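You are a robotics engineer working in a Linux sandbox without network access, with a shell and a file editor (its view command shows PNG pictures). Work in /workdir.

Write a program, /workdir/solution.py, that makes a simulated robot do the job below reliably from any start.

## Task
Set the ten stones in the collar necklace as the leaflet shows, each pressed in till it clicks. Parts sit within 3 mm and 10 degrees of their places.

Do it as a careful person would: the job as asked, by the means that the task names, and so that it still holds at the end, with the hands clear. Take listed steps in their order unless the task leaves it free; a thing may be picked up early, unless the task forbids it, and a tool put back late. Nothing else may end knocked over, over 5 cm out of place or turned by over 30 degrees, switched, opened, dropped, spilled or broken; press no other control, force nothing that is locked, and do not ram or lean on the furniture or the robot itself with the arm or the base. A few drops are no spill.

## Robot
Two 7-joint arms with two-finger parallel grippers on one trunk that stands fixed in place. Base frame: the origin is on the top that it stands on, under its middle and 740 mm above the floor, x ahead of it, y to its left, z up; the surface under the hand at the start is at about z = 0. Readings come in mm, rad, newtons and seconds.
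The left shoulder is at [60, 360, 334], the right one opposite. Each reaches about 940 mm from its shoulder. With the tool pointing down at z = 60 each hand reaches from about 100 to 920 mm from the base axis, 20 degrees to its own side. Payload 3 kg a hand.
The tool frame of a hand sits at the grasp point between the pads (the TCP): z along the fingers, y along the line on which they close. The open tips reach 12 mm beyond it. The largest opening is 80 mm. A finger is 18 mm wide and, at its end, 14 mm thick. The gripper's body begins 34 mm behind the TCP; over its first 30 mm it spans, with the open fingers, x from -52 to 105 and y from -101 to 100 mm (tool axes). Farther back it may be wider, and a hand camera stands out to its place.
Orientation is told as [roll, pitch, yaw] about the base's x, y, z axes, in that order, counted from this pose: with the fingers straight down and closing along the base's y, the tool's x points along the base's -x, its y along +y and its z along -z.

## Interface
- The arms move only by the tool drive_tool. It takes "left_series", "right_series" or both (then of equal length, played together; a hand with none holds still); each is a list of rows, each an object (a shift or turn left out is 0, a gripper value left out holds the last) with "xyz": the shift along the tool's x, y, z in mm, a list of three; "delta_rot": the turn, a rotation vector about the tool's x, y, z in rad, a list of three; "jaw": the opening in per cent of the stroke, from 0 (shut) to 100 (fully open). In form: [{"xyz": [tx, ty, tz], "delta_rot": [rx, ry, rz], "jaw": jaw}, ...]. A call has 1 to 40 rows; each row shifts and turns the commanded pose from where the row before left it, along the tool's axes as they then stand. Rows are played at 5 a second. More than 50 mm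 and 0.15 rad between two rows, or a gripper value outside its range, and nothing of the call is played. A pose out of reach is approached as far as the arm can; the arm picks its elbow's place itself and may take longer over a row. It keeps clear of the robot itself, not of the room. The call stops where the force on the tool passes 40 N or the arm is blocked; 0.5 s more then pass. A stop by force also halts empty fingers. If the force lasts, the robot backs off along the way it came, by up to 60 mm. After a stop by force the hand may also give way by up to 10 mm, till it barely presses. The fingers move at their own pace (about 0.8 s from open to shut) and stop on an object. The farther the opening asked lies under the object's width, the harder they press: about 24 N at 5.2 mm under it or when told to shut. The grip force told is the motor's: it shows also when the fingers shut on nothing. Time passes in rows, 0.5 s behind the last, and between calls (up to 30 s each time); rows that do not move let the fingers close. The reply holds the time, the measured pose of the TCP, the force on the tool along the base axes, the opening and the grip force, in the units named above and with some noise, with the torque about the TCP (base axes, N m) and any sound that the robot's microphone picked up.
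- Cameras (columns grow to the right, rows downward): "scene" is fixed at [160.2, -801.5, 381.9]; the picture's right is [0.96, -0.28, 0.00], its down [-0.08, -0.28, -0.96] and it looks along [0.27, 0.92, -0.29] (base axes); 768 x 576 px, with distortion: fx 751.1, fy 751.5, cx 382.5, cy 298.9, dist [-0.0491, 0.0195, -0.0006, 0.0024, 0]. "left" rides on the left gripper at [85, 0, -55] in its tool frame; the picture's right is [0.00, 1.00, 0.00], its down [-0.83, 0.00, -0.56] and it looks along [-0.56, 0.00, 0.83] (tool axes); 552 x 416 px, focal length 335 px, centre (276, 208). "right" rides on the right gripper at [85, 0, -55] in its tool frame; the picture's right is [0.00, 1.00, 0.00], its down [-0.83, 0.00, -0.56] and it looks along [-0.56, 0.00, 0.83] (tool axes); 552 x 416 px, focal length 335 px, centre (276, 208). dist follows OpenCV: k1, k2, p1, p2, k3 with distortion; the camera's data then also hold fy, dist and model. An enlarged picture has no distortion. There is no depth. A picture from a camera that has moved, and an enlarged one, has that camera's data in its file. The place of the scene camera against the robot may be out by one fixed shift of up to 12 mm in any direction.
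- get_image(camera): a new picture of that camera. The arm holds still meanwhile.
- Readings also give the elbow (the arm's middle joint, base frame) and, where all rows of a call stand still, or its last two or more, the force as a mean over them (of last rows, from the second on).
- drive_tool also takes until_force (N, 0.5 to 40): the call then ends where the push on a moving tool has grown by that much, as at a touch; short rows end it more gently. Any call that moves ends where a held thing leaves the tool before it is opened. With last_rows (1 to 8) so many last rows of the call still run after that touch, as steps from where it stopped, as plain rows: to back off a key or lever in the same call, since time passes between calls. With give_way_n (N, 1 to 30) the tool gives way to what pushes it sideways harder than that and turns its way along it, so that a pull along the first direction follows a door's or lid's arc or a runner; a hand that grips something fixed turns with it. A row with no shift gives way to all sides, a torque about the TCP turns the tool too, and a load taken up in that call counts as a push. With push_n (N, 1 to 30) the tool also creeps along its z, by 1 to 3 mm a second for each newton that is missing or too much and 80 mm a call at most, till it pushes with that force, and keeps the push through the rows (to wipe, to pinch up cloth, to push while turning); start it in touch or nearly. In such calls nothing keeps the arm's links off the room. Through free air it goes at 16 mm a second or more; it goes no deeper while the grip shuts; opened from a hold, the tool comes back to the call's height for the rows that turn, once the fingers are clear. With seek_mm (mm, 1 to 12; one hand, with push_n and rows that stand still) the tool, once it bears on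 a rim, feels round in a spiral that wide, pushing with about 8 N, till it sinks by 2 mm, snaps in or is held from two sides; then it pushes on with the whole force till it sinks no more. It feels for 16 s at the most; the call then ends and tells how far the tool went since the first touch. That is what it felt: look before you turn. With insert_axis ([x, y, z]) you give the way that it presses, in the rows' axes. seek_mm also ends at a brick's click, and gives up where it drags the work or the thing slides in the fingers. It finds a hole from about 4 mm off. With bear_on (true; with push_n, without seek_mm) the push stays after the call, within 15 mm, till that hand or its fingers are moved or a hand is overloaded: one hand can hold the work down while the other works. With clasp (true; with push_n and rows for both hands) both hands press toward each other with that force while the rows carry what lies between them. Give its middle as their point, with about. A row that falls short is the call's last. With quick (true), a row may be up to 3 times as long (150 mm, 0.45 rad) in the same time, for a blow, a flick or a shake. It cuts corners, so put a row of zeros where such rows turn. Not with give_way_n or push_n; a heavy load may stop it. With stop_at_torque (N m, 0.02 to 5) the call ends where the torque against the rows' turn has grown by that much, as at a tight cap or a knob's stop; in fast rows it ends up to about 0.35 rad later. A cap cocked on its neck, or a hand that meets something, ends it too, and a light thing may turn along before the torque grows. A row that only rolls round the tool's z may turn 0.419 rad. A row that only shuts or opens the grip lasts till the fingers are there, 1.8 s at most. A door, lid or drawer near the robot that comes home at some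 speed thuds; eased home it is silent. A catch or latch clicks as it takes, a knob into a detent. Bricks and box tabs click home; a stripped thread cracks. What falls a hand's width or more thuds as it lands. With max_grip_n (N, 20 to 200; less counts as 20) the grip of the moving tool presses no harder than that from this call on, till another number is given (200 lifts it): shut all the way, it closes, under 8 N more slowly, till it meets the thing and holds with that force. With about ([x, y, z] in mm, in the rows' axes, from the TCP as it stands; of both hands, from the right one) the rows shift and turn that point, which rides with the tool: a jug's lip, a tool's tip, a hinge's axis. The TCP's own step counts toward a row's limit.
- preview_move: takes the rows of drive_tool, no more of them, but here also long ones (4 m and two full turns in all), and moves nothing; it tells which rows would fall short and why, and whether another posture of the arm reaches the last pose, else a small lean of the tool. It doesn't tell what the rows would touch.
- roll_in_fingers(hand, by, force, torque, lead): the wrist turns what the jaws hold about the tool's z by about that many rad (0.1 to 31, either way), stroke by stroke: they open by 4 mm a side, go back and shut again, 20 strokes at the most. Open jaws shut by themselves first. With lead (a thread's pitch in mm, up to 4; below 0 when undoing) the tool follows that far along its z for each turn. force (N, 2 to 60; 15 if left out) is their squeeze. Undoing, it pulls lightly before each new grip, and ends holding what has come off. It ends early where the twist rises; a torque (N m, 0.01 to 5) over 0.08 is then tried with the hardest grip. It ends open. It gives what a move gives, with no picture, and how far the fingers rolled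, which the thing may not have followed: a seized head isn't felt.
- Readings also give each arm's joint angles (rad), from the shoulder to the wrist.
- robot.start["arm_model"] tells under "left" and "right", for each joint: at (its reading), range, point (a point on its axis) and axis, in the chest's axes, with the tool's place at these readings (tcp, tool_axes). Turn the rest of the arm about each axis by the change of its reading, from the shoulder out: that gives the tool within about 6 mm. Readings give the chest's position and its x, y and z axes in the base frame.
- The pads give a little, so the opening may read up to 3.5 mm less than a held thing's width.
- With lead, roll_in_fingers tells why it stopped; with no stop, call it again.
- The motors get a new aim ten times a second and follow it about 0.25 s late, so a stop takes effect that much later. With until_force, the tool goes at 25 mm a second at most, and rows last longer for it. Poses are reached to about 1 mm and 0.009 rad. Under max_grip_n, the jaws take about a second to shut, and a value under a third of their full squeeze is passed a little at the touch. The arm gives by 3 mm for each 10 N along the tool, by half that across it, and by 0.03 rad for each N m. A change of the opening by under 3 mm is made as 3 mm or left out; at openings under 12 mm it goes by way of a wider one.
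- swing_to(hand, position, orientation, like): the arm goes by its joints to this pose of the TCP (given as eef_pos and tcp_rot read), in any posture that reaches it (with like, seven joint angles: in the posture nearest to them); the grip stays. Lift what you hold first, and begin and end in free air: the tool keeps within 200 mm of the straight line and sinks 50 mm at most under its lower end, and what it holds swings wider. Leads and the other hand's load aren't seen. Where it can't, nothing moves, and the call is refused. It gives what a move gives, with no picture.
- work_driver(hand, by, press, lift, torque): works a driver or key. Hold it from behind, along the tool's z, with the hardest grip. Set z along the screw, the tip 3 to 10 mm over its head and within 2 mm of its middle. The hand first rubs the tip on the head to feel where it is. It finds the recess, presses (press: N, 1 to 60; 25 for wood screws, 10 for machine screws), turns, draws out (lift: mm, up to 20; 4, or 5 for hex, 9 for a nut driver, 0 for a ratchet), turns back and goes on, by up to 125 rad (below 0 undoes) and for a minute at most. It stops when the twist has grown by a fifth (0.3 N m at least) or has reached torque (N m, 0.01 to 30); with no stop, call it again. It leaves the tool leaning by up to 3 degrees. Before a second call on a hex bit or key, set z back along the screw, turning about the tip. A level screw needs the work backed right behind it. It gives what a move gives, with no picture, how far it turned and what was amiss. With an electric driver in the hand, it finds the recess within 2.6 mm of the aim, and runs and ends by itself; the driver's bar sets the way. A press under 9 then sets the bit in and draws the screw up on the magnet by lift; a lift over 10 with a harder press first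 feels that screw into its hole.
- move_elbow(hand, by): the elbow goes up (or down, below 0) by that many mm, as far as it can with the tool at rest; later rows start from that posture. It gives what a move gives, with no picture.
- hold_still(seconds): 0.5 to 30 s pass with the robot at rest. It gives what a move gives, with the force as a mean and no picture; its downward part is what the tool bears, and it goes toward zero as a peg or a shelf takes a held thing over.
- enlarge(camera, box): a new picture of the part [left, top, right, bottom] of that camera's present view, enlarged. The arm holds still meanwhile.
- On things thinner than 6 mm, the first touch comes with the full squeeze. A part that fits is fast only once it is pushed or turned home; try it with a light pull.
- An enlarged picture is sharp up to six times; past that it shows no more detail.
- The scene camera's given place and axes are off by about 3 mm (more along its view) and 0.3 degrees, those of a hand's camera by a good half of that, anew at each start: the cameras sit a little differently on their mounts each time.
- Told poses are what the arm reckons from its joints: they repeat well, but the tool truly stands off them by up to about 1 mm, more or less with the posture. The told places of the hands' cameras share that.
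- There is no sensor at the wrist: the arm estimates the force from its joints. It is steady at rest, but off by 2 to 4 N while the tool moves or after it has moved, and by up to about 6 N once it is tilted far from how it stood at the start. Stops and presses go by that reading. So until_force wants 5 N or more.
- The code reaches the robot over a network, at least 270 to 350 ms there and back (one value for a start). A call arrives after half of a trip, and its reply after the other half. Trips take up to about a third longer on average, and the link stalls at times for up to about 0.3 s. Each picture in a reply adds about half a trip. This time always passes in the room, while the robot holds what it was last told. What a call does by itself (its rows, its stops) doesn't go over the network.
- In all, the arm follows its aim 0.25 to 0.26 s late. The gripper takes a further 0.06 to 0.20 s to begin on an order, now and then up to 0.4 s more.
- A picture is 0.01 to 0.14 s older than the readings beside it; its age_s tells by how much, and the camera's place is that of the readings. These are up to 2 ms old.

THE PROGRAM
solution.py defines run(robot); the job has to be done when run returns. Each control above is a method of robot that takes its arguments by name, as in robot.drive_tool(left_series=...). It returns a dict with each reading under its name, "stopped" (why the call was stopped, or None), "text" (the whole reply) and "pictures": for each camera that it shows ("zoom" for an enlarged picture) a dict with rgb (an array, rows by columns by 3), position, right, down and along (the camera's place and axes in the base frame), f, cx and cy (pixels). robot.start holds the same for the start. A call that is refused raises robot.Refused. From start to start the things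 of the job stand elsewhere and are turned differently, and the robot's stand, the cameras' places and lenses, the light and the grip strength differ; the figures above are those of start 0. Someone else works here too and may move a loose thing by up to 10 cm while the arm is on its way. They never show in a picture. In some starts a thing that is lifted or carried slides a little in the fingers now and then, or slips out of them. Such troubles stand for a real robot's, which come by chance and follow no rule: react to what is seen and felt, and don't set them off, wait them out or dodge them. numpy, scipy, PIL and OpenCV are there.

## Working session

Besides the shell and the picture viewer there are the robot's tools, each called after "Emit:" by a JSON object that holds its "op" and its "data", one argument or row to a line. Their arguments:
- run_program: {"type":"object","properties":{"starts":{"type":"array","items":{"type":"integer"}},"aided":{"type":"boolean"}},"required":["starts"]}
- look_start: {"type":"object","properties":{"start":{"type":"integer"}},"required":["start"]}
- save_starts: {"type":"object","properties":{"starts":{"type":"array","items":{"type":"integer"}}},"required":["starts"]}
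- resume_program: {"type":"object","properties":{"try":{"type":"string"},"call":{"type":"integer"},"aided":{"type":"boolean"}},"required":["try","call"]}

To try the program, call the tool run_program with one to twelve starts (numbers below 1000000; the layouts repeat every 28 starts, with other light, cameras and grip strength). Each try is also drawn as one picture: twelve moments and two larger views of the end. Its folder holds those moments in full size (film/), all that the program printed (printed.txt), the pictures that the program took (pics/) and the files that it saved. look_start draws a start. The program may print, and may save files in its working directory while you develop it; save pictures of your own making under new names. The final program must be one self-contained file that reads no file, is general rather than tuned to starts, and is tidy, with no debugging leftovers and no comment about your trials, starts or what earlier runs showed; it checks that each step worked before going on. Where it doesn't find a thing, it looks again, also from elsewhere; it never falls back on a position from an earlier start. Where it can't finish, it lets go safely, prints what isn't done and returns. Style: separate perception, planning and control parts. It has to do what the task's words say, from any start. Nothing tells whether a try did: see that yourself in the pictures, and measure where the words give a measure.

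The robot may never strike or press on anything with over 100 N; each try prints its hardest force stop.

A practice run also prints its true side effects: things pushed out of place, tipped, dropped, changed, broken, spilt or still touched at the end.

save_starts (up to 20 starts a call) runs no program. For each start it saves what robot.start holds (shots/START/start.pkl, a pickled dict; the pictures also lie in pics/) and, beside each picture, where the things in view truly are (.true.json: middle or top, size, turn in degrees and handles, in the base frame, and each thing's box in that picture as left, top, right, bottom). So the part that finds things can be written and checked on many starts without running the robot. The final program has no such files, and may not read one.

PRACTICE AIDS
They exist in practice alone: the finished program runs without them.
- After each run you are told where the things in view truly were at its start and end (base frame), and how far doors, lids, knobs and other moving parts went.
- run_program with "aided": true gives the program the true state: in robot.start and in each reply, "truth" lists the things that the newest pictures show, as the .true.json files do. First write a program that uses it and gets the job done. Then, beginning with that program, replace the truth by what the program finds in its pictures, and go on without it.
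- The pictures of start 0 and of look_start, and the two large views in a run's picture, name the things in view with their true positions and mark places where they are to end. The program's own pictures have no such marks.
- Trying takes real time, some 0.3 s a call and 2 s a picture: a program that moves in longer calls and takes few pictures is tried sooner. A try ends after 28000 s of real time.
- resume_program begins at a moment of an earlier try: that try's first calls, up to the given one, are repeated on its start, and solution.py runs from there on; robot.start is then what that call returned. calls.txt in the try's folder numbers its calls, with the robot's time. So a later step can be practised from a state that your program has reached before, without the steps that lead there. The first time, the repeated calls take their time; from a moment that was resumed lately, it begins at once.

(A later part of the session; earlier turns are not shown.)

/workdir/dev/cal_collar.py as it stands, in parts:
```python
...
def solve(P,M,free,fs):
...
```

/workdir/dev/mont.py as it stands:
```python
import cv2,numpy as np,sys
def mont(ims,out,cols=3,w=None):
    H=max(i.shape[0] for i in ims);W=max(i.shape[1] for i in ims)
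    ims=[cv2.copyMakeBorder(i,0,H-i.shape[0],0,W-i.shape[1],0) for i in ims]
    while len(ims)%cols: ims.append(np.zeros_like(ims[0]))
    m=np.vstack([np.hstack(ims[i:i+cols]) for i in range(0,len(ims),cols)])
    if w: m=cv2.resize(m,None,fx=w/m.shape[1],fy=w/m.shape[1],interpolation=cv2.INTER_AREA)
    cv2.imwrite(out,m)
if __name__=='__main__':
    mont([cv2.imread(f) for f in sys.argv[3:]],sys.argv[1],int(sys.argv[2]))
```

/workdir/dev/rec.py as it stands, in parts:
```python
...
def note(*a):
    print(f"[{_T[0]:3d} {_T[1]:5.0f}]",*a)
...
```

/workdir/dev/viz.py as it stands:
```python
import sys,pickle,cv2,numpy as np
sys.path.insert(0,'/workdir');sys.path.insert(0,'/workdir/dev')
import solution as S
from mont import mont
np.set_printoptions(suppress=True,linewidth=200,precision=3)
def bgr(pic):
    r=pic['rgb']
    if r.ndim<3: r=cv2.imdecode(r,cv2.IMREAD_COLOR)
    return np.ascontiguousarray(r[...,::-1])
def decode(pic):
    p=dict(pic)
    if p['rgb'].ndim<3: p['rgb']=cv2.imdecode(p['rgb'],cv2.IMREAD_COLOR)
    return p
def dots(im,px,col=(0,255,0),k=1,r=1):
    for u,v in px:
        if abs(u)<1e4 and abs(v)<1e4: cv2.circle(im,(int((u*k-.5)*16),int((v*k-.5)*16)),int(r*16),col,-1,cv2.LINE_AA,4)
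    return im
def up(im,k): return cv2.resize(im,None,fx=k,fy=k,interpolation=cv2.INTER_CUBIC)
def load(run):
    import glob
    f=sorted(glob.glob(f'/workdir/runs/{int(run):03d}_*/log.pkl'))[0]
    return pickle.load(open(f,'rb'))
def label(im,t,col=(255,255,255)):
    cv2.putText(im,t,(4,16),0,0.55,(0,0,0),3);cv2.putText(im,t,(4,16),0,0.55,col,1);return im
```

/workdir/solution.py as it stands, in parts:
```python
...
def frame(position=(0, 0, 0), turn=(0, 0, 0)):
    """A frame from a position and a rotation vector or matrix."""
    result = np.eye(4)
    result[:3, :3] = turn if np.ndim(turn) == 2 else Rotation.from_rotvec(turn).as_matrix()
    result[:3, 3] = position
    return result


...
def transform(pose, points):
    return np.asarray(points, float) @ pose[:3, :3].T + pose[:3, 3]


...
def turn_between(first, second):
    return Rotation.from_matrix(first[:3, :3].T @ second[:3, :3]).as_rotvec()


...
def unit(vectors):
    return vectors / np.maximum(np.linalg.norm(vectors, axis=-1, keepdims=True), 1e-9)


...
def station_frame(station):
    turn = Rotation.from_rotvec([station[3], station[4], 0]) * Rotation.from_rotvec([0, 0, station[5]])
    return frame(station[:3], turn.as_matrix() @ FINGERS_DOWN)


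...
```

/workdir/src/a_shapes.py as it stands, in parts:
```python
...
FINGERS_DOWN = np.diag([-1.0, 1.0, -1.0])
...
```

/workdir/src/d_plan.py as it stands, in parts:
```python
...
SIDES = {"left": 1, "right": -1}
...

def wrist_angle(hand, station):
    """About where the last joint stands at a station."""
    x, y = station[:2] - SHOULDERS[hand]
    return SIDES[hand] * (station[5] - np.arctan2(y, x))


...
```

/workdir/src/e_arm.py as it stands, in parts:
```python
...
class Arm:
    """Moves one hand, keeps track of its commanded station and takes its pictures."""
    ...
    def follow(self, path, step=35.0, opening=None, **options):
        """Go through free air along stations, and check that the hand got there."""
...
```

```bash
cd /workdir && head -60 runs/009_start9/printed.txt | cut -c1-260; ls runs/009_start9 runs/009_start9/film
```

```text
[  8    16] collar [394. -42.] 0.0 leaflet [542. -70.] -5.0
[ 28    33] calibration share 0.79
[ 28    33] calibrated left [395.82 -40.11] 0.08 [ 0.83 -0.28  0.6 ] [-3.7  4.7 -2.5]
[ 49    55] calibration share 0.78
[ 49    55] calibrated right [395.16 -39.31] 0.36 [-0.87  2.45 -0.62] [ 1.9  2.  -0.3]
[ 49    55] ----- middle purple stone
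[ 52    60] lying purple [330.  127.   -0.5] 75.8 0.16
[ 53    60] lying green [ 306.5 -227.4   -0.5] 68.0 0.29
[ 54    60] lying yellow [ 378.9 -291.    -0.5] 15.3 0.83
[ 55    60] lying blue [ 372.2 -244.    -0.4] -1.0 0.2
[ 59    68] lying green [413.3 295.3  -0.6] 17.0 0.32
[ 60    68] lying pink [456.2 210.1  -0. ] 5.8 0.07
[ 61    68] lying yellow [516.4 220.9   0.1] 16.9 0.35
[ 62    68] lying blue [313.4 173.8  -0.3] 22.9 0.17
[ 66    76] lying red [ 100.3 -198.1   -0.6] 30.2 0.41
[ 67    76] lying pink [ 184.8 -173.    -0.4] 0.4 0.29
[ 68    76] lying yellow [ 378.5 -290.1   -0.5] 1.7 0.9
[ 75    89] lying yellow [ 377.9 -290.8   -0.5] 16.7 0.41
[ 76    92] grip 0 of 103 left [329.97 127.    18.5    0.     0.     1.06] 18.4 1.06 4
[ 78    96] lying purple [331.7 127.2  -0.4] 75.8 0.08
[ 80   100] gap 17.3 width 18.4 force 33.4
[ 82   104] held purple rough [ 1.07 -1.17 -0.43] [ 0.5 -0.5 -1. ] 0.19 fine [ 3.08 -1.77 -1.42] [-0.2 -0.4  0.5] 0.77
[ 84   107] hover stone [-0.05 -0.08 -0.57] [ 0.1 -0.1 -0. ] 0.62
[ 85   107] hover collar [-0.17  0.12 -0.49] 0.64 station [255.16 -39.34  42.55   0.     0.    -0.27]
[ 87   111] entry lag [ 0.51  0.52 -0.26] short 0.44 [ 2.11 -0.38] [5.5, -0.4, 3.6]
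[ 88   112] press 5.5 0.04 [ 2.31 -0.68] [3.4, 3.1, 13.2] 
[ 89   114]    >>  snap
[ 89   114] press 8 -0.76 [ 2.61 -0.88] [3.3, 4.8, 17.7] snap
[ 93   119] ----- middle red stone
[ 93   119]    pv left hand would fall short: row 4, 5 (row 4: the arm would meet the other arm; short by 27.0 mm and 0.209 rad; another posture of the arm reaches the last pose)
[ 93   119]    pv left hand would fall short: row 7, 8 (row 7: the arm would meet the other arm; short by 30.0 mm and 0.0 rad; another posture of the arm reaches the last pose)
[ 93   119]    pv left hand would fall short: row 4, 5, 6 (row 4: the arm would meet the other arm; short by 35.0 mm and 0.262 rad; another posture of the arm reaches the last pose)
[ 93   119]    pv left hand would fall short: row 7, 8, 9 (row 7: the arm would meet the other arm; short by 37.0 mm and 0.0 rad; another posture of the arm reaches the last pose)
[ 93   119]    pv left hand would fall short: row 5, 6 (row 5: the arm would meet the other arm; short by 27.0 mm and 0.227 rad; another posture of the arm reaches the last pose)
[ 93   119]    pv left hand would fall short: row 8, 9 (row 8: the arm would meet the other arm; short by 30.0 mm and 0.0 rad; another posture of the arm reaches the last pose)
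[ 93   119]    pv left hand would fall short: row 5, 6, 7 (row 5: the arm would meet the other arm; short by 35.0 mm and 0.279 rad; another posture of the arm reaches the last pose)
[ 93   119]    pv left hand would fall short: row 8, 9, 10 (row 8: the arm would meet the other arm; short by 37.0 mm and 0.0 rad; another posture of the arm reaches the last pose)
[ 93   119]    pv left hand would fall short: row 4, 5 (row 4: the arm would meet the other arm; short by 28.0 mm and 0.157 rad; another posture of the arm reaches the last pose)
[ 93   119]    pv left hand would fall short: row 7, 8 (row 7: the arm would meet the other arm; short by 30.0 mm and 0.0 rad; another posture of the arm reaches the last pose)
[ 93   119]    pv left hand would fall short: row 4, 5, 6 (row 4: the arm would meet the other arm; short by 35.0 mm and 0.192 rad; another posture of the arm reaches the last pose)
[ 93   119]    pv left hand would fall short: row 7, 8, 9 (row 7: the arm would meet the other arm; short by 37.0 mm and 0.0 rad; another posture of the arm reaches the last pose)
[ 94   128]    >> stopped in row 10 (left hand): the arm was blocked (forearm on something outside); the commanded pose is now the measured one 
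middle red stone: the left hand stopped in row 10 (left hand): the arm was blocked (forearm on something outside); the commanded pose is now the measured one
[ 96   131]    >> stopped in row 2 (left hand): the arm was blocked (forearm on something outside); the commanded pose is now the measured one 
Traceback (most recent call last):
  File "solution.py", line 1137, in set_stone
    arm, in_tool = self.pick(min(stones, key=lambda stone: distance(stone.middle, seat)), bezel)
                   ~~~~~~~~~^^^^^^^^^^^^^^^^^^^^^^^^^^^^^^^^^^^^^^^^^^^^^^^^^^^^^^^^^^^^^^^^^^^^
  File "solution.py", line 1064, in pick
    arm, grip, path = self.choose_grip(stone, bezel)
                      ~~~~~~~~~~~~~~~~^^^^^^^^^^^^^^
  File "solution.py", line 1055, in choose_grip
    self.make_room_for(arm)
    ~~~~~~~~~~~~~~~~~~^^^^^
  File "solution.py", line 981, in make_room_for
    self.park(other)
    ~~~~~~~~~^^^^^^^
  File "solution.py", line 976, in park
    self.travel(arm, parking)
    ~~~~~~~~~~~^^^^^^^^^^^^^^
runs/009_start9:
calls.txt
film
film.png
log.pkl
pics
printed.txt
solution.py

runs/009_start9/film:
00_0s.png
01_13s.png
02_26s.png
03_39s.png
04_50s.png
05_61s.png
06_73s.png
07_87s.png
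08_98s.png
09_111s.png
10_124s.png
11_131s.png
```

View /workdir/runs/009_start9/film.png

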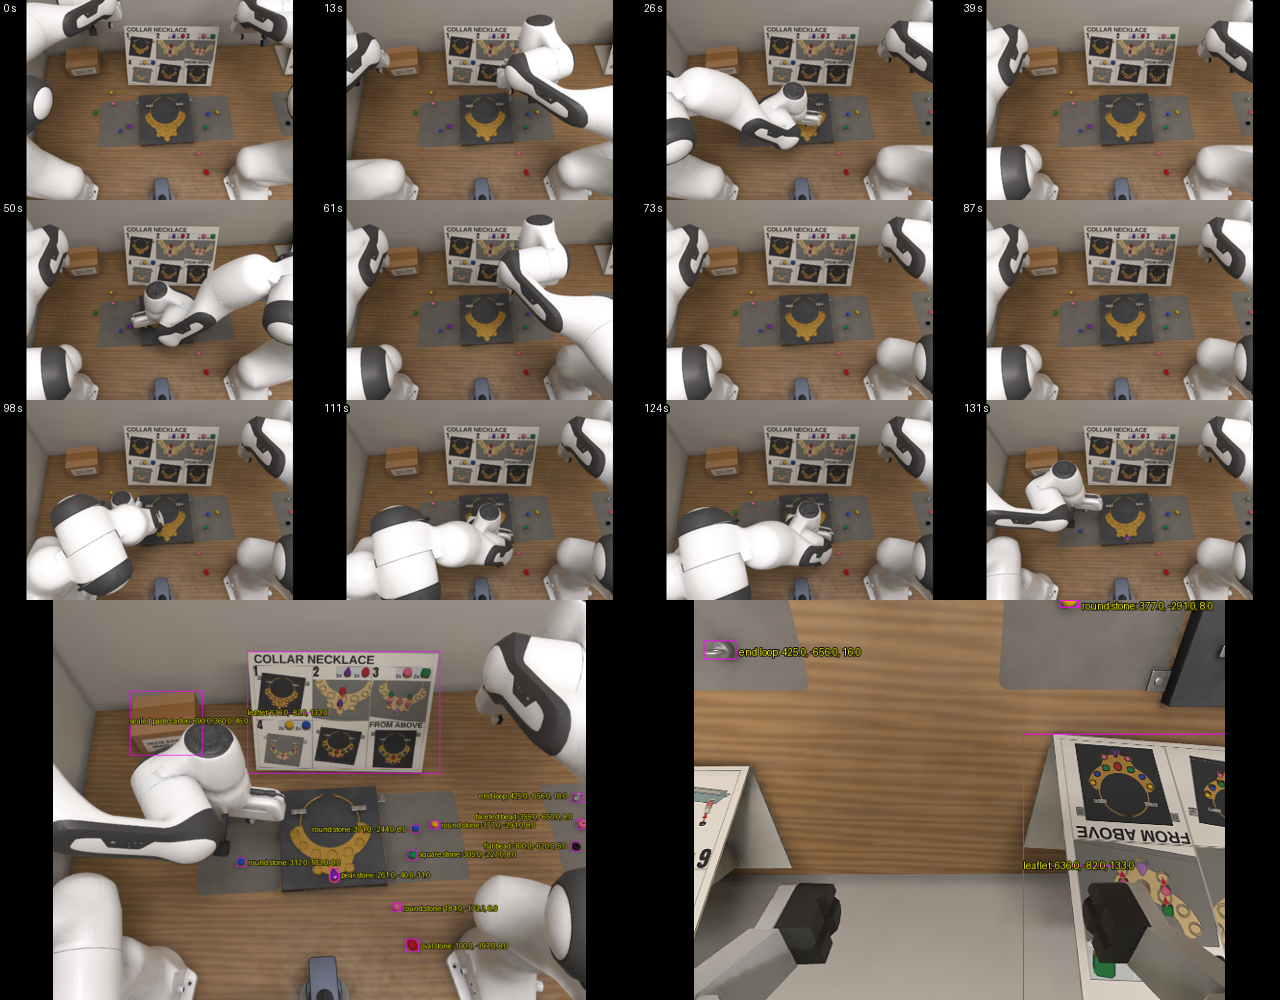

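```bash
cd /workdir && cat > dev/t2.py <<'EOF'
from viz import *
D=load(sys.argv[1]);last=None
for e in D['log']:
    r=e['reading'];k=(tuple(r['left_eef_pos']),tuple(r['right_eef_pos']))
    if last is None or np.abs(np.array(k)-last).max()>3:
        print(e['n'],'L',np.round(r['left_eef_pos']),np.round(r['left_tcp_rot'],1),np.round(r['left_elbow']),np.round(r['left_joint angles'],2),'| R',np.round(r['right_eef_pos']),np.round(r['right_elbow']),np.round(r['right_joint angles'],2))
    last=np.array(k)
EOF
python3 dev/t2.py 9; python3 -c "
import pickle,numpy as np
s=pickle.load(open('shots/9/start.pkl','rb'));print(s['arm_model'])"
```

```text
4 L [329. 169. 330.] [0.  0.2 0. ] [-53. 371. 640.] [ 0.28 -0.6   0.25  2.6   0.24  1.31  0.4 ] | R [ 450. -401.  330.] [ -11. -355.  653.] [-0.09 -0.48 -0.01  2.56 -0.01  1.06 -0.1 ]
7 L [450. 400. 330.] [-0.  0.  0.] [-12. 369. 652.] [ 0.01 -0.48 -0.1   2.55 -0.05  1.07 -0.06] | R [ 329. -170.  330.] [ -62. -356.  637.] [ 0.19 -0.62  0.33  2.6   0.28  1.32  0.35]
10 L [306. -54. 124.] [0.  0.  0.6] [170. 265. 627.] [ 0.37  0.23  0.63  2.46 -0.28  0.52  1.83] | R [ 450. -401.  330.] [ -11. -356.  653.] [-0.08 -0.48 -0.02  2.56 -0.02  1.06 -0.09]
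15 L [298.   7. 124.] [-0.  -0.  -0.2] [133. 289. 644.] [ 0.17  0.08  0.78  2.65 -0.14  0.43  0.87] | R [ 450. -400.  330.] [ -11. -356.  653.] [-0.08 -0.48 -0.02  2.56 -0.02  1.06 -0.09]
20 L [298. -83. 124.] [ 0.   0.  -0.2] [187. 257. 616.] [ 0.35  0.3   0.69  2.38 -0.37  0.56  1.14] | R [ 450. -401.  330.] [ -11. -356.  653.] [-0.08 -0.48 -0.02  2.56 -0.02  1.06 -0.09]
25 L [319. -21. 124.] [ 0.  -0.  -1.3] [186. 296. 629.] [-0.03  0.25  0.95  2.52 -0.43  0.51 -0.02] | R [ 450. -400.  330.] [ -11. -356.  653.] [-0.08 -0.48 -0.02  2.56 -0.02  1.06 -0.09]
31 L [451. 400. 330.] [-0. -0. -0.] [  2. 273. 644.] [-0.62 -0.53  0.48  2.55  0.27  1.09 -0.33] | R [306. -28. 125.] [ 123. -293.  647.] [ 0.12  0.04  0.8   2.68 -0.09  0.43  1.59]
36 L [451. 400. 330.] [-0.  0. -0.] [  2. 273. 644.] [-0.62 -0.53  0.47  2.55  0.27  1.09 -0.33] | R [298. -91. 124.] [  73. -303.  655.] [ 0.19 -0.12  0.71  2.85  0.22  0.39  0.49]
41 L [451. 400. 330.] [-0. -0. -0.] [  2. 273. 644.] [-0.62 -0.53  0.47  2.55  0.27  1.09 -0.33] | R [299.   0. 124.] [ 139. -286.  642.] [ 0.2   0.1   0.76  2.62 -0.17  0.45  0.91]
46 L [451. 400. 330.] [-0. -0. -0.] [  2. 273. 644.] [-0.61 -0.53  0.47  2.55  0.27  1.09 -0.33] | R [320. -62. 124.] [ 109. -298.  651.] [ 0.07 -0.02  0.79  2.74  0.02  0.41 -0.46]
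51 L [451. 400. 330.] [-0. -0. -0.] [  2. 273. 644.] [-0.61 -0.53  0.47  2.55  0.27  1.09 -0.33] | R [ 329. -170.  330.] [ -84. -297.  620.] [-0.12 -0.7   0.59  2.58  0.44  1.39  0.19]
58 L [330. 169. 330.] [0.  0.2 0. ] [-97. 254. 600.] [-0.3  -0.79  0.73  2.57  0.54  1.46  0.09] | R [ 450. -401.  330.] [  -4. -308.  650.] [-0.4  -0.49  0.28  2.55  0.15  1.07 -0.23]
65 L [450. 400. 330.] [-0.  0.  0.] [  2. 271. 643.] [-0.62 -0.54  0.48  2.55  0.27  1.09 -0.33] | R [ 299. -171.  330.] [  21. -307.  654.] [-0.18 -0.36  0.58  2.39  0.4   1.8   0.24]
71 L [300. 170. 330.] [0.  0.7 0. ] [  8. 273. 644.] [-0.42 -0.44  0.8   2.38  0.46  1.84  0.16] | R [ 450. -401.  330.] [  -5. -308.  650.] [-0.4  -0.49  0.28  2.56  0.14  1.07 -0.22]
74 L [450. 400. 331.] [ 0.  0. -0.] [  2. 272. 643.] [-0.62 -0.54  0.48  2.55  0.27  1.1  -0.33] | R [ 440. -331.  330.] [  38. -316.  657.] [-0.38 -0.35  0.42  2.37  0.13  1.4  -0.06]
78 L [331. 127.  44.] [ 0.  -0.   1.1] [ 76. 174. 602.] [-1.31 -0.41  2.28  2.72  1.14  0.34  0.96] | R [ 450. -400.  330.] [  -4. -307.  650.] [-0.41 -0.49  0.28  2.55  0.15  1.08 -0.23]
82 L [380. -39.  62.] [ 0.  -0.  -0.3] [ 97. 141. 573.] [-1.51 -0.53  2.48  2.3   0.7   0.5   0.15] | R [ 450. -401.  330.] [  -4. -307.  650.] [-0.41 -0.49  0.28  2.55  0.15  1.08 -0.23]
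84 L [255. -39.  55.] [ 0.   0.  -0.3] [ 48. 166. 596.] [-1.25 -0.42  2.49  2.51  0.72  0.39  0.33] | R [ 450. -400.  330.] [  -4. -307.  650.] [-0.41 -0.49  0.28  2.55  0.15  1.08 -0.23]
93 L [255. -39.  66.] [-0.   0.  -0.3] [ 41. 174. 602.] [-1.17 -0.4   2.4   2.53  0.73  0.4   0.32] | R [ 450. -400.  330.] [  -4. -307.  650.] [-0.41 -0.49  0.28  2.55  0.15  1.08 -0.23]
95 L [341. 154. 185.] [ 0.  -0.  -0.2] [123. 491. 626.] [-1.62  0.55  2.13  2.83 -0.71  0.77  0.97] | R [ 450. -401.  330.] [  -4. -307.  650.] [-0.41 -0.49  0.28  2.55  0.15  1.08 -0.23]
{'left': {'at': [0.1768, 0.13387, 0.07627, 1.85825, -0.01134, 1.1493, 0.25744], 'range': [[-2.86234, 2.86234], [-1.72788, 1.72788], [-2.86234, 2.86234], [0.10472, 3.03687], [-2.86234, 2.86234], [-0.57596, 3.12414], [-3.64774, 2.07694]], 'point': [[60.0, 360.0, 0.0], [60.0, 360.0, 0.0], [101.5, 352.6, 313.2], [180.6, 332.1, 302.2], [552.5, 235.3, 220.6], [552.5, 235.3, 220.6], [637.6, 212.9, 113.7]], 'axis': [[0.0, 0.0, -1.0], [0.1759, 0.9844, 0.0], [-0.1313, 0.0235, -0.9911], [0.2498, 0.9683, -0.0102], [-0.8828, 0.232, 0.4086], [0.2542, 0.9671, 0.0001], [-0.0006, 0.0, 1.0]], 'slides': [False, False, False, False, False, False, False], 'tcp': [637.7, 212.9, 13.7], 'tool_axes': [[-1.0, -0.0004, -0.0006], [-0.0004, 1.0, 0.0], [0.0006, 0.0, -1.0]]}, 'right': {'at': [-0.08151, -0.1021, 0.00314, 2.21762, -0.00052, 1.02556, -0.08221], 'range': [[-2.86234, 2.86234], [-1.72788, 1.72788], [-2.86234, 2.86234], [0.10472, 3.03687], [-2.86234, 2.86234], [-0.57596, 3.12414], [-3.64774, 2.07694]], 'point': [[60.0, -360.0, 0.0], [60.0, -360.0, 0.0], [27.9, -357.4, 314.4], [109.7, -363.8, 322.8], [479.8, -392.9, 194.3], [479.8, -392.9, 194.3], [567.5, -399.8, 87.4]], 'axis': [[0.0, 0.0, 1.0], [0.0813, 0.9967, 0.0], [-0.1015, 0.0083, 0.9948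], [0.0783, 0.9969, -0.0003], [0.8526, -0.0671, -0.5183], [0.078, 0.997, -0.0007], [0.0003, -0.0007, -1.0]], 'slides': [False, False, False, False, False, False, False], 'tcp': [567.5, -399.9, -12.6], 'tool_axes': [[-1.0, -0.004, -0.0003], [-0.004, 1.0, -0.0007], [0.0003, -0.0007, -1.0]]}}
```

View /workdir/runs/009_start9/film/11_131s.png

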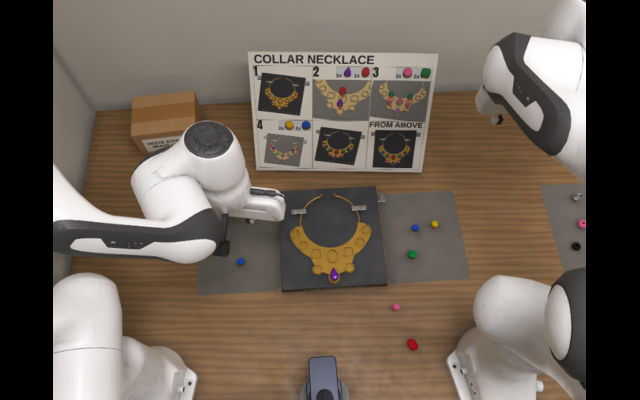

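```bash
cd /workdir && cat > dev/build.sh <<'EOF'
cd /workdir; cat src/[a-f]_*.py $1 dev/rec.py > solution.py; python3 -c "import solution"
EOF
python3 - <<'EOF'
p='/workdir/src/d_plan.py';s=open(p).read()
s=s.replace('''def wrist_angle(hand, station):''','''class Kinematics:
    """An arm's joints, from the robot's own model of them."""

    def __init__(self, start, hand):
        model = start["arm_model"][hand]
        self.hand = hand
        self.chest = frame(start["chest position"], np.transpose(start["chest axes"]))
        self.readings, self.ranges = np.array(model["at"]), np.array(model["range"])
        self.points, self.axes = np.array(model["point"]), unit(np.array(model["axis"]))
        self.tool = frame(model["tcp"], Rotation.from_matrix(np.transpose(model["tool_axes"])).as_matrix())

    def forward(self, joints):
        """The tool's frame, and a point and the direction of each joint's axis."""
        turns = Rotation.from_rotvec(self.axes * (joints - self.readings)[:, None]).as_matrix()
        link, points, axes = self.chest, [], []
        for point, axis, turn in zip(self.points, self.axes, turns):
            points.append(transform(link, point))
            axes.append(link[:3, :3] @ axis)
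            link = link @ frame(point - turn @ point, turn)
        return link @ self.tool, np.array(points), np.array(axes)

    def posture(self, station):
        """The joint angles for a station with the elbow upright, or None if it is out of reach."""
        goal, wrist = station_frame(station), wrist_angle(self.hand, station)
        joints = np.array([wrist - SIDES[self.hand] * station[5], 0, 0, 2.4, 0, 0.8, wrist])
        free = [0, 1, 3, 4, 5, 6]
        for _ in range(25):
            tool, points, axes = self.forward(joints)
            miss = np.r_[(goal - tool)[:3, 3] / 300, tool[:3, :3] @ turn_between(tool, goal)]
            if np.linalg.norm(miss) < 1e-3:
                within = (joints > self.ranges[:, 0] + 0.03) & (joints < self.ranges[:, 1] - 0.03)
                return joints if within.all() else None
            slopes = np.hstack([np.cross(axes, tool[:3, 3] - points) / 300, axes])[free].T
            step = np.linalg.solve(slopes.T @ slopes + 1e-4 * np.eye(6), slopes.T @ miss)
            joints[free] += step * min(1, 0.5 / np.abs(step).max())
        return None


def wrist_angle(hand, station):''')
open(p,'w').write(s)
EOF
sh dev/build.sh; cat > dev/t3.py <<'EOF'
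from viz import *
import time
s=pickle.load(open('shots/9/start.pkl','rb'))
K={h:S.Kinematics(s,h) for h in S.SIDES}
for e in load(9)['log'][::9]:
    r=e['reading']
    for h in K:
        T,p,a=K[h].forward(np.array(r[h+'_joint angles']));print(h,T[:3,3]-r[h+'_eef_pos'],p[3]-r[h+'_elbow'],end=' ')
    print()
for st in ([331,127,44,0,0,1.06],[450,400,330,0,0,0],[255,-39,42,0,0,-.3],[181,342,18,0,0,0],[250,342,18,0,0,0],[280,342,18,0,0,0],[113,202,18,0,0,0],[67,-53,18,0,0,0],[181,-342,18,0,0,-1],[300,170,330,0,.75,0],[540,-380,18,0,0,0],[500,0,330,0,0,0]):
    t=time.time();q=K['left'].posture(np.array(st,float));print(st,q,q is not None and K['left'].forward(q)[1][3],round(time.time()-t,4))
for i in range(28):
    s=pickle.load(open(f'shots/{i}/start.pkl','rb'));print(i,np.round(s['left_eef_pos']),np.round(s['right_eef_pos']),np.round(s['left_elbow']),np.round(s['right_elbow']),np.round(s['left_tcp_rot'],2),np.round(s['pictures']['scene']['position']),s['chest position'])
EOF
python3 dev/t3.py
```

```text
left [0.29  0.503 0.382] [0.277 0.281 0.223] right [0.039 0.103 0.282] [ 0.016  0.669 -0.228] 
left [ 0.125 -0.502  0.299] [-0.028 -0.278  0.055] right [-0.095  0.584  0.088] [-0.194  0.313 -0.132] 
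left [ 0.074  0.048 -0.414] [ 0.501  0.136 -0.393] right [0.267 0.794 0.579] [0.076 0.653 0.438] 
left [ 0.006  0.618 -0.319] [ 0.469  0.293 -0.355] right [-0.599 -0.078  0.031] [-0.002 -0.093  0.435] 
left [-0.013 -0.064 -0.219] [ 0.295  0.409 -0.355] right [0.086 0.414 0.385] [-0.183  0.574  0.214] 
left [ 0.281 -0.328 -0.204] [0.019 0.765 0.08 ] right [-0.082  0.253  0.009] [-0.229  0.522 -0.339] 
left [-0.855 -0.355 -0.218] [-0.126 -0.165  0.366] right [0.022 0.348 0.052] [-0.499  0.096 -0.403] 
[331, 127, 44, 0, 0, 1.06] [0.711 0.217 0.    2.823 0.001 0.101 1.77 ] [172.678 263.252 624.779] 0.0013
[450, 400, 330, 0, 0, 0] [-0.102 -0.476  0.     2.557  0.     1.06  -0.102] [-11.012 352.977 652.674] 0.0008
[255, -39, 42, 0, 0, -0.3] [1.116 0.349 0.    2.555 0.    0.238 0.816] [141.449 193.527 602.764] 0.0008
[181, 342, 18, 0, 0, 0] None False 0.0012
[250, 342, 18, 0, 0, 0] None False 0.0011
[280, 342, 18, 0, 0, 0] None False 0.001
[113, 202, 18, 0, 0, 0] None False 0.001
[67, -53, 18, 0, 0, 0] [1.554 0.386 0.    2.63  0.    0.126 1.554] [ 63.323 164.968 595.766] 0.0007
[181, -342, 18, 0, 0, -1] [ 1.4    0.944  0.     1.456 -0.     0.741  0.4  ] [111.714  60.312 452.493] 0.001
[300, 170, 330, 0, 0.75, 0] [ 0.453 -0.303  0.     2.405  0.307  1.729  0.392] [ 46.108 366.997 660.204] 0.0008
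[540, -380, 18, 0, 0, 0] None False 0.004
[500, 0, 330, 0, 0, 0] [ 0.686  0.065  0.     1.994 -0.     1.083  0.686] [139.469 295.188 644.01 ] 0.0007
0 [504. 283. 298.] [ 590. -222.  260.] [ 61. 354. 661.] [ 165. -335.  642.] [0. 0. 0.] [ 160. -802.  382.] [-0.0, 0.0, 334.0]
1 [616. 101. 291.] [ 499. -323.  274.] [201. 300. 622.] [  63. -353.  661.] [0. 0. 0.] [  81. -158.  999.] [-0.0, -0.0, 333.8]
2 [641. 110. 303.] [ 504. -444.  246.] [217. 304. 615.] [  89. -365.  659.] [0. 0. 0.] [  68. -837.  606.] [-0.1, -0.0, 333.9]
3 [544. 133. 295.] [ 577. -378.  284.] [135. 325. 650.] [ 131. -362.  653.] [0. 0. 0.] [  99. -134. 1056.] [0.1, -0.1, 334.0]
4 [586. 189. 255.] [ 537. -203.  267.] [171. 327. 640.] [ 122. -338.  654.] [0. 0. 0.] [   0. -185.  990.] [0.0, -0.2, 334.1]
5 [538. 273. 261.] [ 598. -277.  260.] [112. 348. 656.] [ 164. -346.  643.] [0. 0. 0.] [ -59.   83. 1045.] [-0.1, -0.0, 334.1]
6 [630.  82. 272.] [ 455. -369.  342.] [221. 290. 609.] [ -12. -358.  653.] [ 0.  0. -0.] [  68. -257.  977.] [-0.0, 0.1, 334.0]
7 [618. 228. 335.] [ 603. -226.  322.] [164. 337. 643.] [ 153. -338.  646.] [0. 0. 0.] [  65.  169. 1087.] [-0.2, -0.1, 334.0]
8 [598. 299. 298.] [ 594. -302.  260.] [147. 350. 649.] [ 159. -350.  645.] [0. 0. 0.] [  74.   78. 1086.] [-0.1, -0.1, 334.0]
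9 [638. 213. 348.] [ 568. -400.  321.] [181. 332. 636.] [ 110. -364.  657.] [0. 0. 0.] [ -66.   12. 1071.] [0.0, 0.2, 334.0]
10 [548. 206. 258.] [ 640. -264.  338.] [134. 336. 651.] [ 177. -343.  639.] [ 0.  0. -0.] [ 174. -680.  746.] [0.1, -0.0, 334.0]
11 [527. 197. 305.] [ 514. -233.  316.] [ 99. 343. 658.] [  73. -350.  660.] [0. 0. 0.] [  79. -843.  437.] [-0.1, 0.1, 334.1]
12 [573. 212. 318.] [ 634. -262.  325.] [131. 339. 652.] [ 175. -343.  639.] [-0. -0.  0.] [ 35. -47. 994.] [0.0, 0.0, 334.1]
13 [550. 153. 301.] [ 504. -281.  291.] [132. 329. 651.] [  65. -353.  661.] [0. 0. 0.] [  65.  109. 1062.] [-0.1, -0.0, 333.8]
14 [460. 302. 326.] [ 660. -160.  292.] [  2. 363. 655.] [ 222. -312.  614.] [0. 0. 0.] [ -84. -290.  880.] [-0.2, -0.0, 333.9]
15 [641. 156. 265.] [ 576. -247.  251.] [214. 308. 617.] [ 153. -341.  647.] [0. 0. 0.] [   4. -117. 1009.] [0.1, -0.2, 334.1]
16 [528. 192. 348.] [ 472. -225.  348.] [ 87. 345. 659.] [  22. -349.  658.] [0. 0. 0.] [ 119.  -68. 1025.] [0.0, -0.0, 334.0]
17 [579.  78. 307.] [ 438. -342.  275.] [175. 302. 634.] [  -2. -359.  655.] [0. 0. 0.] [-162.  360.  780.] [-0.1, 0.1, 333.9]
18 [505. 216. 304.] [ 668. -194.  288.] [ 73. 348. 660.] [ 224. -321.  614.] [ 0.  0. -0.] [  31.    7. 1058.] [0.1, 0.0, 334.0]
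19 [514. 197. 331.] [ 496. -281.  334.] [ 78. 346. 660.] [  40. -355.  660.] [0. 0. 0.] [  17.  116. 1006.] [0.1, -0.1, 334.0]
20 [679. 145. 267.] [ 558. -334.  328.] [246. 303. 597.] [  98. -356.  658.] [ 0. -0. -0.] [  20. -631.  735.] [-0.0, -0.3, 334.1]
21 [602. 253. 325.] [ 507. -210.  355.] [147. 343. 648.] [  60. -350.  660.] [0. 0. 0.] [ 216. -593.  693.] [0.1, -0.0, 333.9]
22 [555. 184. 253.] [ 589. -208.  283.] [147. 330. 647.] [ 158. -334.  645.] [ 0.  0. -0.] [  80.   46. 1016.] [-0.0, -0.0, 333.9]
23 [538. 183. 258.] [ 492. -261.  278.] [131. 333. 652.] [  62. -350.  660.] [-0.  0.  0.] [  42.  157. 1013.] [0.0, 0.0, 334.0]
24 [469. 225. 319.] [ 495. -188.  299.] [ 25. 337. 658.] [  69. -331.  659.] [0. 0. 0.] [ 158. -603.  713.] [-0.0, 0.1, 334.0]
25 [434. 338. 354.] [ 683. -135.  302.] [-36. 365. 646.] [ 243. -302.  598.] [-0.  0.  0.] [ 128. -148. 1033.] [-0.0, -0.1, 334.0]
26 [565. 147. 325.] [ 616. -294.  298.] [139. 327. 649.] [ 164. -349.  643.] [-0. -0.  0.] [ 128.  102. 1012.] [-0.1, 0.0, 333.9]
27 [520. 118. 326.] [ 523. -301.  286.] [111. 330. 655.] [  82. -353.  660.] [0. 0. 0.] [ 131.  -60. 1014.] [0.1, -0.0, 334.0]
```

```bash
cd /workdir && cat > dev/x1.py <<'EOF'


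def run(robot):
    arms={h:Arm(robot,h) for h in SIDES};K={h:Kinematics(robot.start,h) for h in SIDES}
    def rep(a,tag):
        r=a.reading;h=a.hand
        note(tag,h[0],np.round(r[h+'_eef_pos'],1),np.round(a.lag*[1,1,1,1000,1000,1000],1),np.round(r[h+'_elbow']),np.round(r[h+'_joint angles'],2),np.round(r[h+'_ft_force']))
    def swing(a,st):
        st=np.array(st,float);q=K[a.hand].posture(st)
        rot=Rotation.from_matrix(station_frame(st)[:3,:3]@FINGERS_DOWN).as_euler('xyz')
        try: a.reading=robot.swing_to(hand=a.hand,position=st[:3].tolist(),orientation=rot.tolist(),like=q.tolist())
        except robot.Refused as e: note('refused',e);return
        a.station=st;rep(a,'swing');note('   want',q.round(2),a.reading['text'][:150] if st[2]>400 else '')
    def go(a,st,n=1):
        st=np.array(st,float);s0=a.station
        for k in range(n):
            a.follow([s0+(st-s0)*(k+1)/n]);rep(a,'rows')
    L,R=arms['left'],arms['right']
    swing(R,[520,-360,420,0,0,0]);swing(L,[520,360,420,0,0,0])
    go(L,[331,127,72,0,0,1.06],4);go(L,[331,127,44,0,0,1.06]);L.reading=robot.hold_still(seconds=3);rep(L,'still')
    go(L,[331,127,72,0,0,1.06]);swing(L,L.station)
    go(L,[331,127,44,0,0,1.06]);go(L,[331,127,72,0,0,1.06])
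    go(L,[380,-39,72,0,0,-.3],2);go(L,[255,-39,72,0,0,-.3],2);go(L,[255,-39,60,0,0,-.3]);swing(L,[255,-39,72,0,0,-.3])
    go(L,[400,300,72,0,0,0],4);swing(L,L.station);go(L,[370,-126,72,0,0,-1],3);go(L,[400,300,72,0,0,0],3)
    swing(L,[520,360,420,0,0,0])
    swing(R,[300,0,150,0,0,0]);go(R,[290,300,72,0,0,1.2],3);swing(R,R.station);go(R,[181,290,72,0,0,1.2],2);go(R,[300,0,72,0,0,0],3);swing(R,R.station)
    go(R,[520,-360,420,0,0,0],3)
EOF
sh dev/build.sh dev/x1.py
```

```text
(no output)
```

Emit:
{"op": "run_program", "data": {
  "starts": [9]
}}

```text
start 9: the program ran to its end; ended at 57 s after 36 calls; force stops 0; side effects: none; picture: runs/010_start9/film.png
truly, at the start (base frame, mm): oval stone middle [100.0, -197.0, 8.0], turned 122.0 degrees; pear stone middle [332.0, 132.0, 8.0], turned -14.0 degrees; square stone middle [412.0, 294.0, 8.0], turned -162.0 degrees; round stone middle [371.0, -244.0, 8.0], turned 179.0 degrees; round stone middle [516.0, 220.0, 8.0], turned -73.0 degrees; round stone middle [184.0, -173.0, 8.0], turned -124.0 degrees; square stone middle [305.0, -227.0, 8.0], turned -113.0 degrees; round stone middle [312.0, 173.0, 8.0], turned -96.0 degrees; round stone middle [377.0, -291.0, 8.0], turned 126.0 degrees; round stone middle [455.0, 209.0, 8.0], turned -25.0 degrees; sealed paste carton middle [690.0, 360.0, 45.0], turned -86.0 degrees; leaflet middle [636.0, -82.0, 133.0], turned -95.0 degrees; end loop middle [425.0, -656.0, 16.0], turned -90.0 degrees
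truly, at the end (base frame, mm): oval stone middle [100.0, -197.0, 8.0], turned 122.0 degrees; square stone middle [412.0, 294.0, 8.0], turned -162.0 degrees; round stone middle [516.0, 220.0, 8.0], turned -73.0 degrees; round stone middle [455.0, 209.0, 8.0], turned -25.0 degrees; sealed paste carton middle [690.0, 360.0, 45.0], turned -86.0 degrees
-0.    1.27  0.  ] t: 47.7
left_eef_pos: [519.6, 360.4, 420.6]
left_tcp_rot: [0.0, 0.0, 0.004]
left_ft_force: [1.5, 2.2, -1.6]
left_wrist_torque: [-0.12, 0.37, 0.16]
lef
[ 31    50] swing r [299.3  -0.  149.8] [-0.7 -0.  -0.2  0.  -2.   2. ] [ 106. -291.  650.] [ 0.85  0.    0.13  2.62 -0.    0.52  0.98] [ 2. -2. -1.]
[ 31    50]    want [ 0.98  0.    0.    2.62 -0.    0.52  0.98] 
[ 32    52] rows r [296.4  99.4 123.8] [-0.3 -0.6 -0.2 -2.9 -3.4 -0. ] [ 148. -224.  618.] [ 0.9   0.26  0.19  2.34 -0.1   0.54  0.77] [-1. -0. -1.]
[ 33    53] rows r [292.8 199.6  97.5] [-0.5 -0.4 -0.5 -4.3  1.3  7. ] [ 181. -164.  566.] [ 0.93  0.53  0.25  2.   -0.21  0.64  0.51] [-1. -2. -1.]
[ 34    54] rows r [289.7 300.   71.3] [-0.3  0.  -0.7 -3.9  3.7  1. ] [ 198. -108.  489.] [ 0.98  0.83  0.3   1.56 -0.3   0.81  0.21] [-1. -2. -2.]
[ 35    56] swing r [290.1 300.2  72. ] [ 0.1  0.2  0.   0.7  1.9 -5. ] [153. -92. 496.] [ 1.24  0.8  -0.    1.57  0.    0.78  0.04] [-1. -0. -3.]
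[ 35    56]    want [1.24 0.8  0.   1.57 0.   0.77 0.04] 
Traceback (most recent call last):
  File "solution.py", line 1256, in run
    try: _run(_Rec(robot))
         ~~~~^^^^^^^^^^^^^
  File "solution.py", line 1220, in run
    swing(R,[300,0,150,0,0,0]);go(R,[290,300,72,0,0,1.2],3);swing(R,R.station);go(R,[181,290,72,0,0,1.2],2);go(R,[300,0,72,0,0,0],3);swing(R,R.station)
                                                                               ~~^^^^^^^^^^^^^^^^^^^^^^^^^^
  File "solution.py", line 1211, in go
    a.follow([s0+(st-s0)*(k+1)/n]);rep(a,'rows')
    ~~~~~~~~^^^^^^^^^^^^^^^^^^^^^^
  File "solution.py", line 936, in follow
    raise Trouble(f"the {self.hand} hand did not get to its place")
<run_path>.Trouble: the right hand did not get to its place
Traceback (most recent call last):
  File "solution.py", line 1256, in run
    try: _run(_Rec(robot))
         ~~~~^^^^^^^^^^^^^
  File "solution.py", line 1220, in run
    swing(R,[300,0,150,0,0,0]);go(R,[290,300,72,0,0,1.2],3);swing(R,R.station);go(R,[181,290,72,0,0,1.2],2);go(R,[300,0,72,0,0,0],3);swing(R,R.station)
                                                                               ~~^^^^^^^^^^^^^^^^^^^^^^^^^^
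  File "solution.py", line 1211, in go
    a.follow([s0+(st-s0)*(k+1)/n]);rep(a,'rows')
    ~~~~~~~~^^^^^^^^^^^^^^^^^^^^^^
  File "solution.py", line 936, in follow
    raise Trouble(f"the {self.hand} hand did not get to its place")
<run_path>.Trouble: the right hand did not get to its place

### real 24 cpu 0
```

```bash
cd /workdir && cat runs/010_start9/printed.txt | cut -c1-230
```

```text
[  1     1] swing r [ 519.9 -359.5  419.1] [-0.1  0.5 -0.9 -2.  -3.   4. ] [  40. -360.  660.] [ 0.   -0.32  0.    2.18 -0.    1.27 -0.  ] [-0. -2. -2.]
[  1     1]    want [-0.   -0.31  0.    2.18 -0.    1.27 -0.  ] t: 1.2
left_eef_pos: [637.5, 213.0, 347.5]
left_tcp_rot: [0.0, 0.0, 0.0]
left_ft_force: [0.3, -0.2, 0.3]
left_wrist_torque: [0.03, 0.03, 0.01]
left_fi
[  2     3] swing l [519.4 360.4 419.9] [-0.6  0.4 -0.1 -4.  -2.  -3. ] [ 40. 361. 660.] [ 0.   -0.32 -0.    2.18  0.    1.27 -0.  ] [ 1.  1. -2.]
[  2     3]    want [ 0.   -0.31  0.    2.18 -0.    1.27  0.  ] t: 2.9
left_eef_pos: [519.4, 360.4, 419.9]
left_tcp_rot: [-0.004, -0.002, -0.003]
left_ft_force: [0.8, 0.9, -1.7]
left_wrist_torque: [-0.16, 0.05, 0.0
[  3     4] rows l [472.2 301.4 332.4] [-0.6 -0.4 -0.6  0.5 -1.9  5. ] [ 12. 352. 657.] [ 0.02 -0.4   0.11  2.48  0.05  1.05  0.37] [ 1.  2. -1.]
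[  4     6] rows l [425.2 243.6 246.1] [-0.3  0.1  0.1  2.6  1.5  4. ] [ 13. 341. 657.] [ 0.05 -0.39  0.26  2.7   0.13  0.82  0.74] [ 2.  2. -1.]
[  5     8] rows l [377.8 184.9 158.1] [-0.4 -0.3 -0.9  2.8  0.   3. ] [ 57. 324. 659.] [ 0.09 -0.23  0.46  2.84  0.2   0.52  1.16] [ 2.  1. -1.]
[  6     9] rows l [331.3 126.7  71.1] [ 0.3 -0.3 -0.9  2.7  0.8  3. ] [166. 307. 638.] [ 0.12  0.13  0.51  2.83 -0.31  0.21  2.  ] [ 2.  2. -1.]
[  7    10] rows l [331.4 126.9  43.2] [ 0.4 -0.1 -0.8 -2.5  3.7 -1. ] [193. 286. 623.] [ 0.39  0.23  0.22  2.81 -0.4   0.12  2.06] [ 2.  2. -1.]
[  8    14] still l [330.8 127.2  43.1] [-0.2  0.2 -0.9 -0.8  2.7 -1. ] [193. 286. 623.] [ 0.4   0.23  0.21  2.81 -0.4   0.12  2.06] [ 2.  2. -0.]
[  9    15] rows l [331.  126.8  71.2] [ 0.  -0.2 -0.8 -2.5  3.7 -1. ] [158. 297. 639.] [ 0.34  0.11  0.32  2.84 -0.17  0.2   1.89] [ 2.  2. -2.]
[ 10    17] swing l [331.1 127.1  71.9] [ 0.1  0.1 -0.1 -0.8  2.7 -1. ] [149. 288. 640.] [ 0.63  0.1   0.07  2.84 -0.02  0.2   1.78] [ 1.  1. -2.]
[ 10    17]    want [0.71 0.1  0.   2.84 0.   0.19 1.77] 
[ 11    18] rows l [330.7 126.7  44.3] [-0.3 -0.3  0.3 -0.8  2.7 -1. ] [173. 264. 625.] [0.7  0.22 0.01 2.82 0.01 0.1  1.76] [ 1.  0. -1.]
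[ 12    19] rows l [330.8 127.1  72.1] [-0.2  0.1  0.1 -0.8  2.7 -1. ] [147. 286. 640.] [0.7  0.1  0.01 2.84 0.01 0.2  1.76] [ 2.  0. -2.]
[ 13    20] rows l [355.2  43.4  71.8] [-0.3 -0.6 -0.2  2.8  1.1  0. ] [174. 256. 622.] [ 0.67  0.24  0.13  2.61 -0.11  0.3   1.28] [ 2.  3. -1.]
[ 14    22] rows l [380.  -38.4  72.2] [ 0.   0.6  0.2 -1.7  4.7  0. ] [207. 231. 596.] [ 0.61  0.39  0.26  2.35 -0.22  0.43  0.75] [-0.  1. -1.]
[ 15    24] rows l [317.  -38.7  72.1] [-0.5  0.3  0.1 -3.8  1.2  3. ] [182. 231. 608.] [ 0.69  0.32  0.27  2.47 -0.23  0.36  0.87] [ 3.  2. -1.]
[ 16    25] rows l [255.3 -38.7  72.2] [ 0.3  0.3  0.2 -6.3 -0.2  3. ] [157. 231. 618.] [ 0.78  0.27  0.3   2.57 -0.24  0.32  0.99] [ 3.  2. -1.]
[ 17    26] rows l [255.3 -39.1  59.8] [ 0.3 -0.1 -0.2 -2.3  2.8  2. ] [165. 222. 611.] [ 0.79  0.31  0.27  2.56 -0.27  0.29  1.01] [ 2.  3. -0.]
[ 18    27] swing l [254.9 -38.8  72.2] [-0.1  0.2  0.2  1.  -0.3  0. ] [129. 216. 619.] [ 1.13  0.25 -0.01  2.57  0.01  0.31  0.81] [ 2.  1. -2.]
[ 18    27]    want [1.12 0.26 0.   2.57 0.   0.31 0.82] 
[ 19    29] rows l [291.2  46.7  72.1] [-0.1  1.   0.1 -5.3 -0.8 -4. ] [135. 252. 633.] [ 0.99  0.16 -0.04  2.75  0.04  0.23  0.67] [ 2.  0. -1.]
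[ 20    30] rows l [327.3 131.6  72.5] [-0.2  1.1  0.5 -4.9  0.7  0. ] [141. 284. 641.] [ 0.84  0.09 -0.11  2.86  0.08  0.18  0.5 ] [ 1.  1. -1.]
[ 21    32] rows l [363.9 215.7  72.6] [0.1 0.4 0.6 0.3 4.  4. ] [150. 310. 644.] [ 0.67  0.06 -0.21  2.91  0.09  0.18  0.31] [ 1.  1. -2.]
[ 22    33] rows l [399.9 300.6  72.8] [-0.1  0.6  0.8 -5.   3.  -7. ] [163. 331. 643.] [ 0.49  0.08 -0.28  2.88  0.15  0.19  0.06] [ 1. -0. -0.]
[ 23    34] swing l [399.7 299.7  72.2] [-0.3 -0.3  0.2 -2.   2.   2. ] [166. 339. 642.] [ 0.25  0.08 -0.06  2.88  0.04  0.18  0.15] [ 2.  1. -0.]
[ 23    34]    want [0.18 0.08 0.   2.88 0.   0.18 0.17] 
[ 24    36] rows l [390.  157.8  72.6] [ 0.  -0.2  0.6  4.5  3.7 -1.7] [175. 300. 634.] [ 0.39  0.16  0.14  2.75 -0.1   0.24  0.28] [ 2.  2. -1.]
[ 25    38] rows l [379.4  15.8  71.7] [-0.6 -0.2 -0.3  5.9  4.3  3.7] [197. 252. 610.] [ 0.56  0.31  0.23  2.48 -0.2   0.37  0.3 ] [ 1.  3. -1.]
[ 26    40] rows l [ 369.5 -126.2   71.7] [-0.5 -0.2 -0.3  0.6  2.8 -4. ] [220. 196. 566.] [ 0.69  0.53  0.3   2.1  -0.29  0.55  0.2 ] [ 1.  2. -0.]
[ 27    42] rows l [379.8  15.7  72. ] [-0.2 -0.3  0.  -1.2 -1.6 -2.3] [197. 252. 610.] [ 0.56  0.31  0.23  2.49 -0.21  0.36  0.3 ] [ 2.  1. -2.]
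[ 28    43] rows l [390.1 158.2  72.1] [ 0.1  0.2  0.1 -1.  -2.8 -1.7] [176. 301. 634.] [ 0.38  0.16  0.15  2.76 -0.1   0.23  0.29] [ 0. -1. -0.]
[ 29    45] rows l [399.5 300.2  71.9] [-0.5  0.2 -0.1 -2.  -4.  -3. ] [166. 342. 642.] [0.16 0.08 0.01 2.88 0.   0.17 0.17] [ 2. -0. -1.]
[ 30    48] swing l [519.6 360.4 420.6] [-0.4  0.4  0.6  0.   0.   4. ] [ 40. 361. 660.] [ 0.01 -0.32 -0.01  2.18 -0.    1.28  0.  ] [ 2.  2. -2.]
[ 30    48]    want [ 0.   -0.31  0.    2.18 -0.    1.27  0.  ] t: 47.7
left_eef_pos: [519.6, 360.4, 420.6]
left_tcp_rot: [0.0, 0.0, 0.004]
left_ft_force: [1.5, 2.2, -1.6]
left_wrist_torque: [-0.12, 0.37, 0.16]
lef
[ 31    50] swing r [299.3  -0.  149.8] [-0.7 -0.  -0.2  0.  -2.   2. ] [ 106. -291.  650.] [ 0.85  0.    0.13  2.62 -0.    0.52  0.98] [ 2. -2. -1.]
[ 31    50]    want [ 0.98  0.    0.    2.62 -0.    0.52  0.98] 
[ 32    52] rows r [296.4  99.4 123.8] [-0.3 -0.6 -0.2 -2.9 -3.4 -0. ] [ 148. -224.  618.] [ 0.9   0.26  0.19  2.34 -0.1   0.54  0.77] [-1. -0. -1.]
[ 33    53] rows r [292.8 199.6  97.5] [-0.5 -0.4 -0.5 -4.3  1.3  7. ] [ 181. -164.  566.] [ 0.93  0.53  0.25  2.   -0.21  0.64  0.51] [-1. -2. -1.]
[ 34    54] rows r [289.7 300.   71.3] [-0.3  0.  -0.7 -3.9  3.7  1. ] [ 198. -108.  489.] [ 0.98  0.83  0.3   1.56 -0.3   0.81  0.21] [-1. -2. -2.]
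[ 35    56] swing r [290.1 300.2  72. ] [ 0.1  0.2  0.   0.7  1.9 -5. ] [153. -92. 496.] [ 1.24  0.8  -0.    1.57  0.    0.78  0.04] [-1. -0. -3.]
[ 35    56]    want [1.24 0.8  0.   1.57 0.   0.77 0.04] 
Traceback (most recent call last):
  File "solution.py", line 1256, in run
    try: _run(_Rec(robot))
         ~~~~^^^^^^^^^^^^^
  File "solution.py", line 1220, in run
    swing(R,[300,0,150,0,0,0]);go(R,[290,300,72,0,0,1.2],3);swing(R,R.station);go(R,[181,290,72,0,0,1.2],2);go(R,[300,0,72,0,0,0],3);swing(R,R.station)
                                                                               ~~^^^^^^^^^^^^^^^^^^^^^^^^^^
  File "solution.py", line 1211, in go
    a.follow([s0+(st-s0)*(k+1)/n]);rep(a,'rows')
    ~~~~~~~~^^^^^^^^^^^^^^^^^^^^^^
  File "solution.py", line 936, in follow
    raise Trouble(f"the {self.hand} hand did not get to its place")
<run_path>.Trouble: the right hand did not get to its place
Traceback (most recent call last):
  File "solution.py", line 1256, in run
    try: _run(_Rec(robot))
         ~~~~^^^^^^^^^^^^^
  File "solution.py", line 1220, in run
    swing(R,[300,0,150,0,0,0]);go(R,[290,300,72,0,0,1.2],3);swing(R,R.station);go(R,[181,290,72,0,0,1.2],2);go(R,[300,0,72,0,0,0],3);swing(R,R.station)
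                                                                               ~~^^^^^^^^^^^^^^^^^^^^^^^^^^
  File "solution.py", line 1211, in go
    a.follow([s0+(st-s0)*(k+1)/n]);rep(a,'rows')
    ~~~~~~~~^^^^^^^^^^^^^^^^^^^^^^
  File "solution.py", line 936, in follow
    raise Trouble(f"the {self.hand} hand did not get to its place")
<run_path>.Trouble: the right hand did not get to its place

### real 24 cpu 0
```

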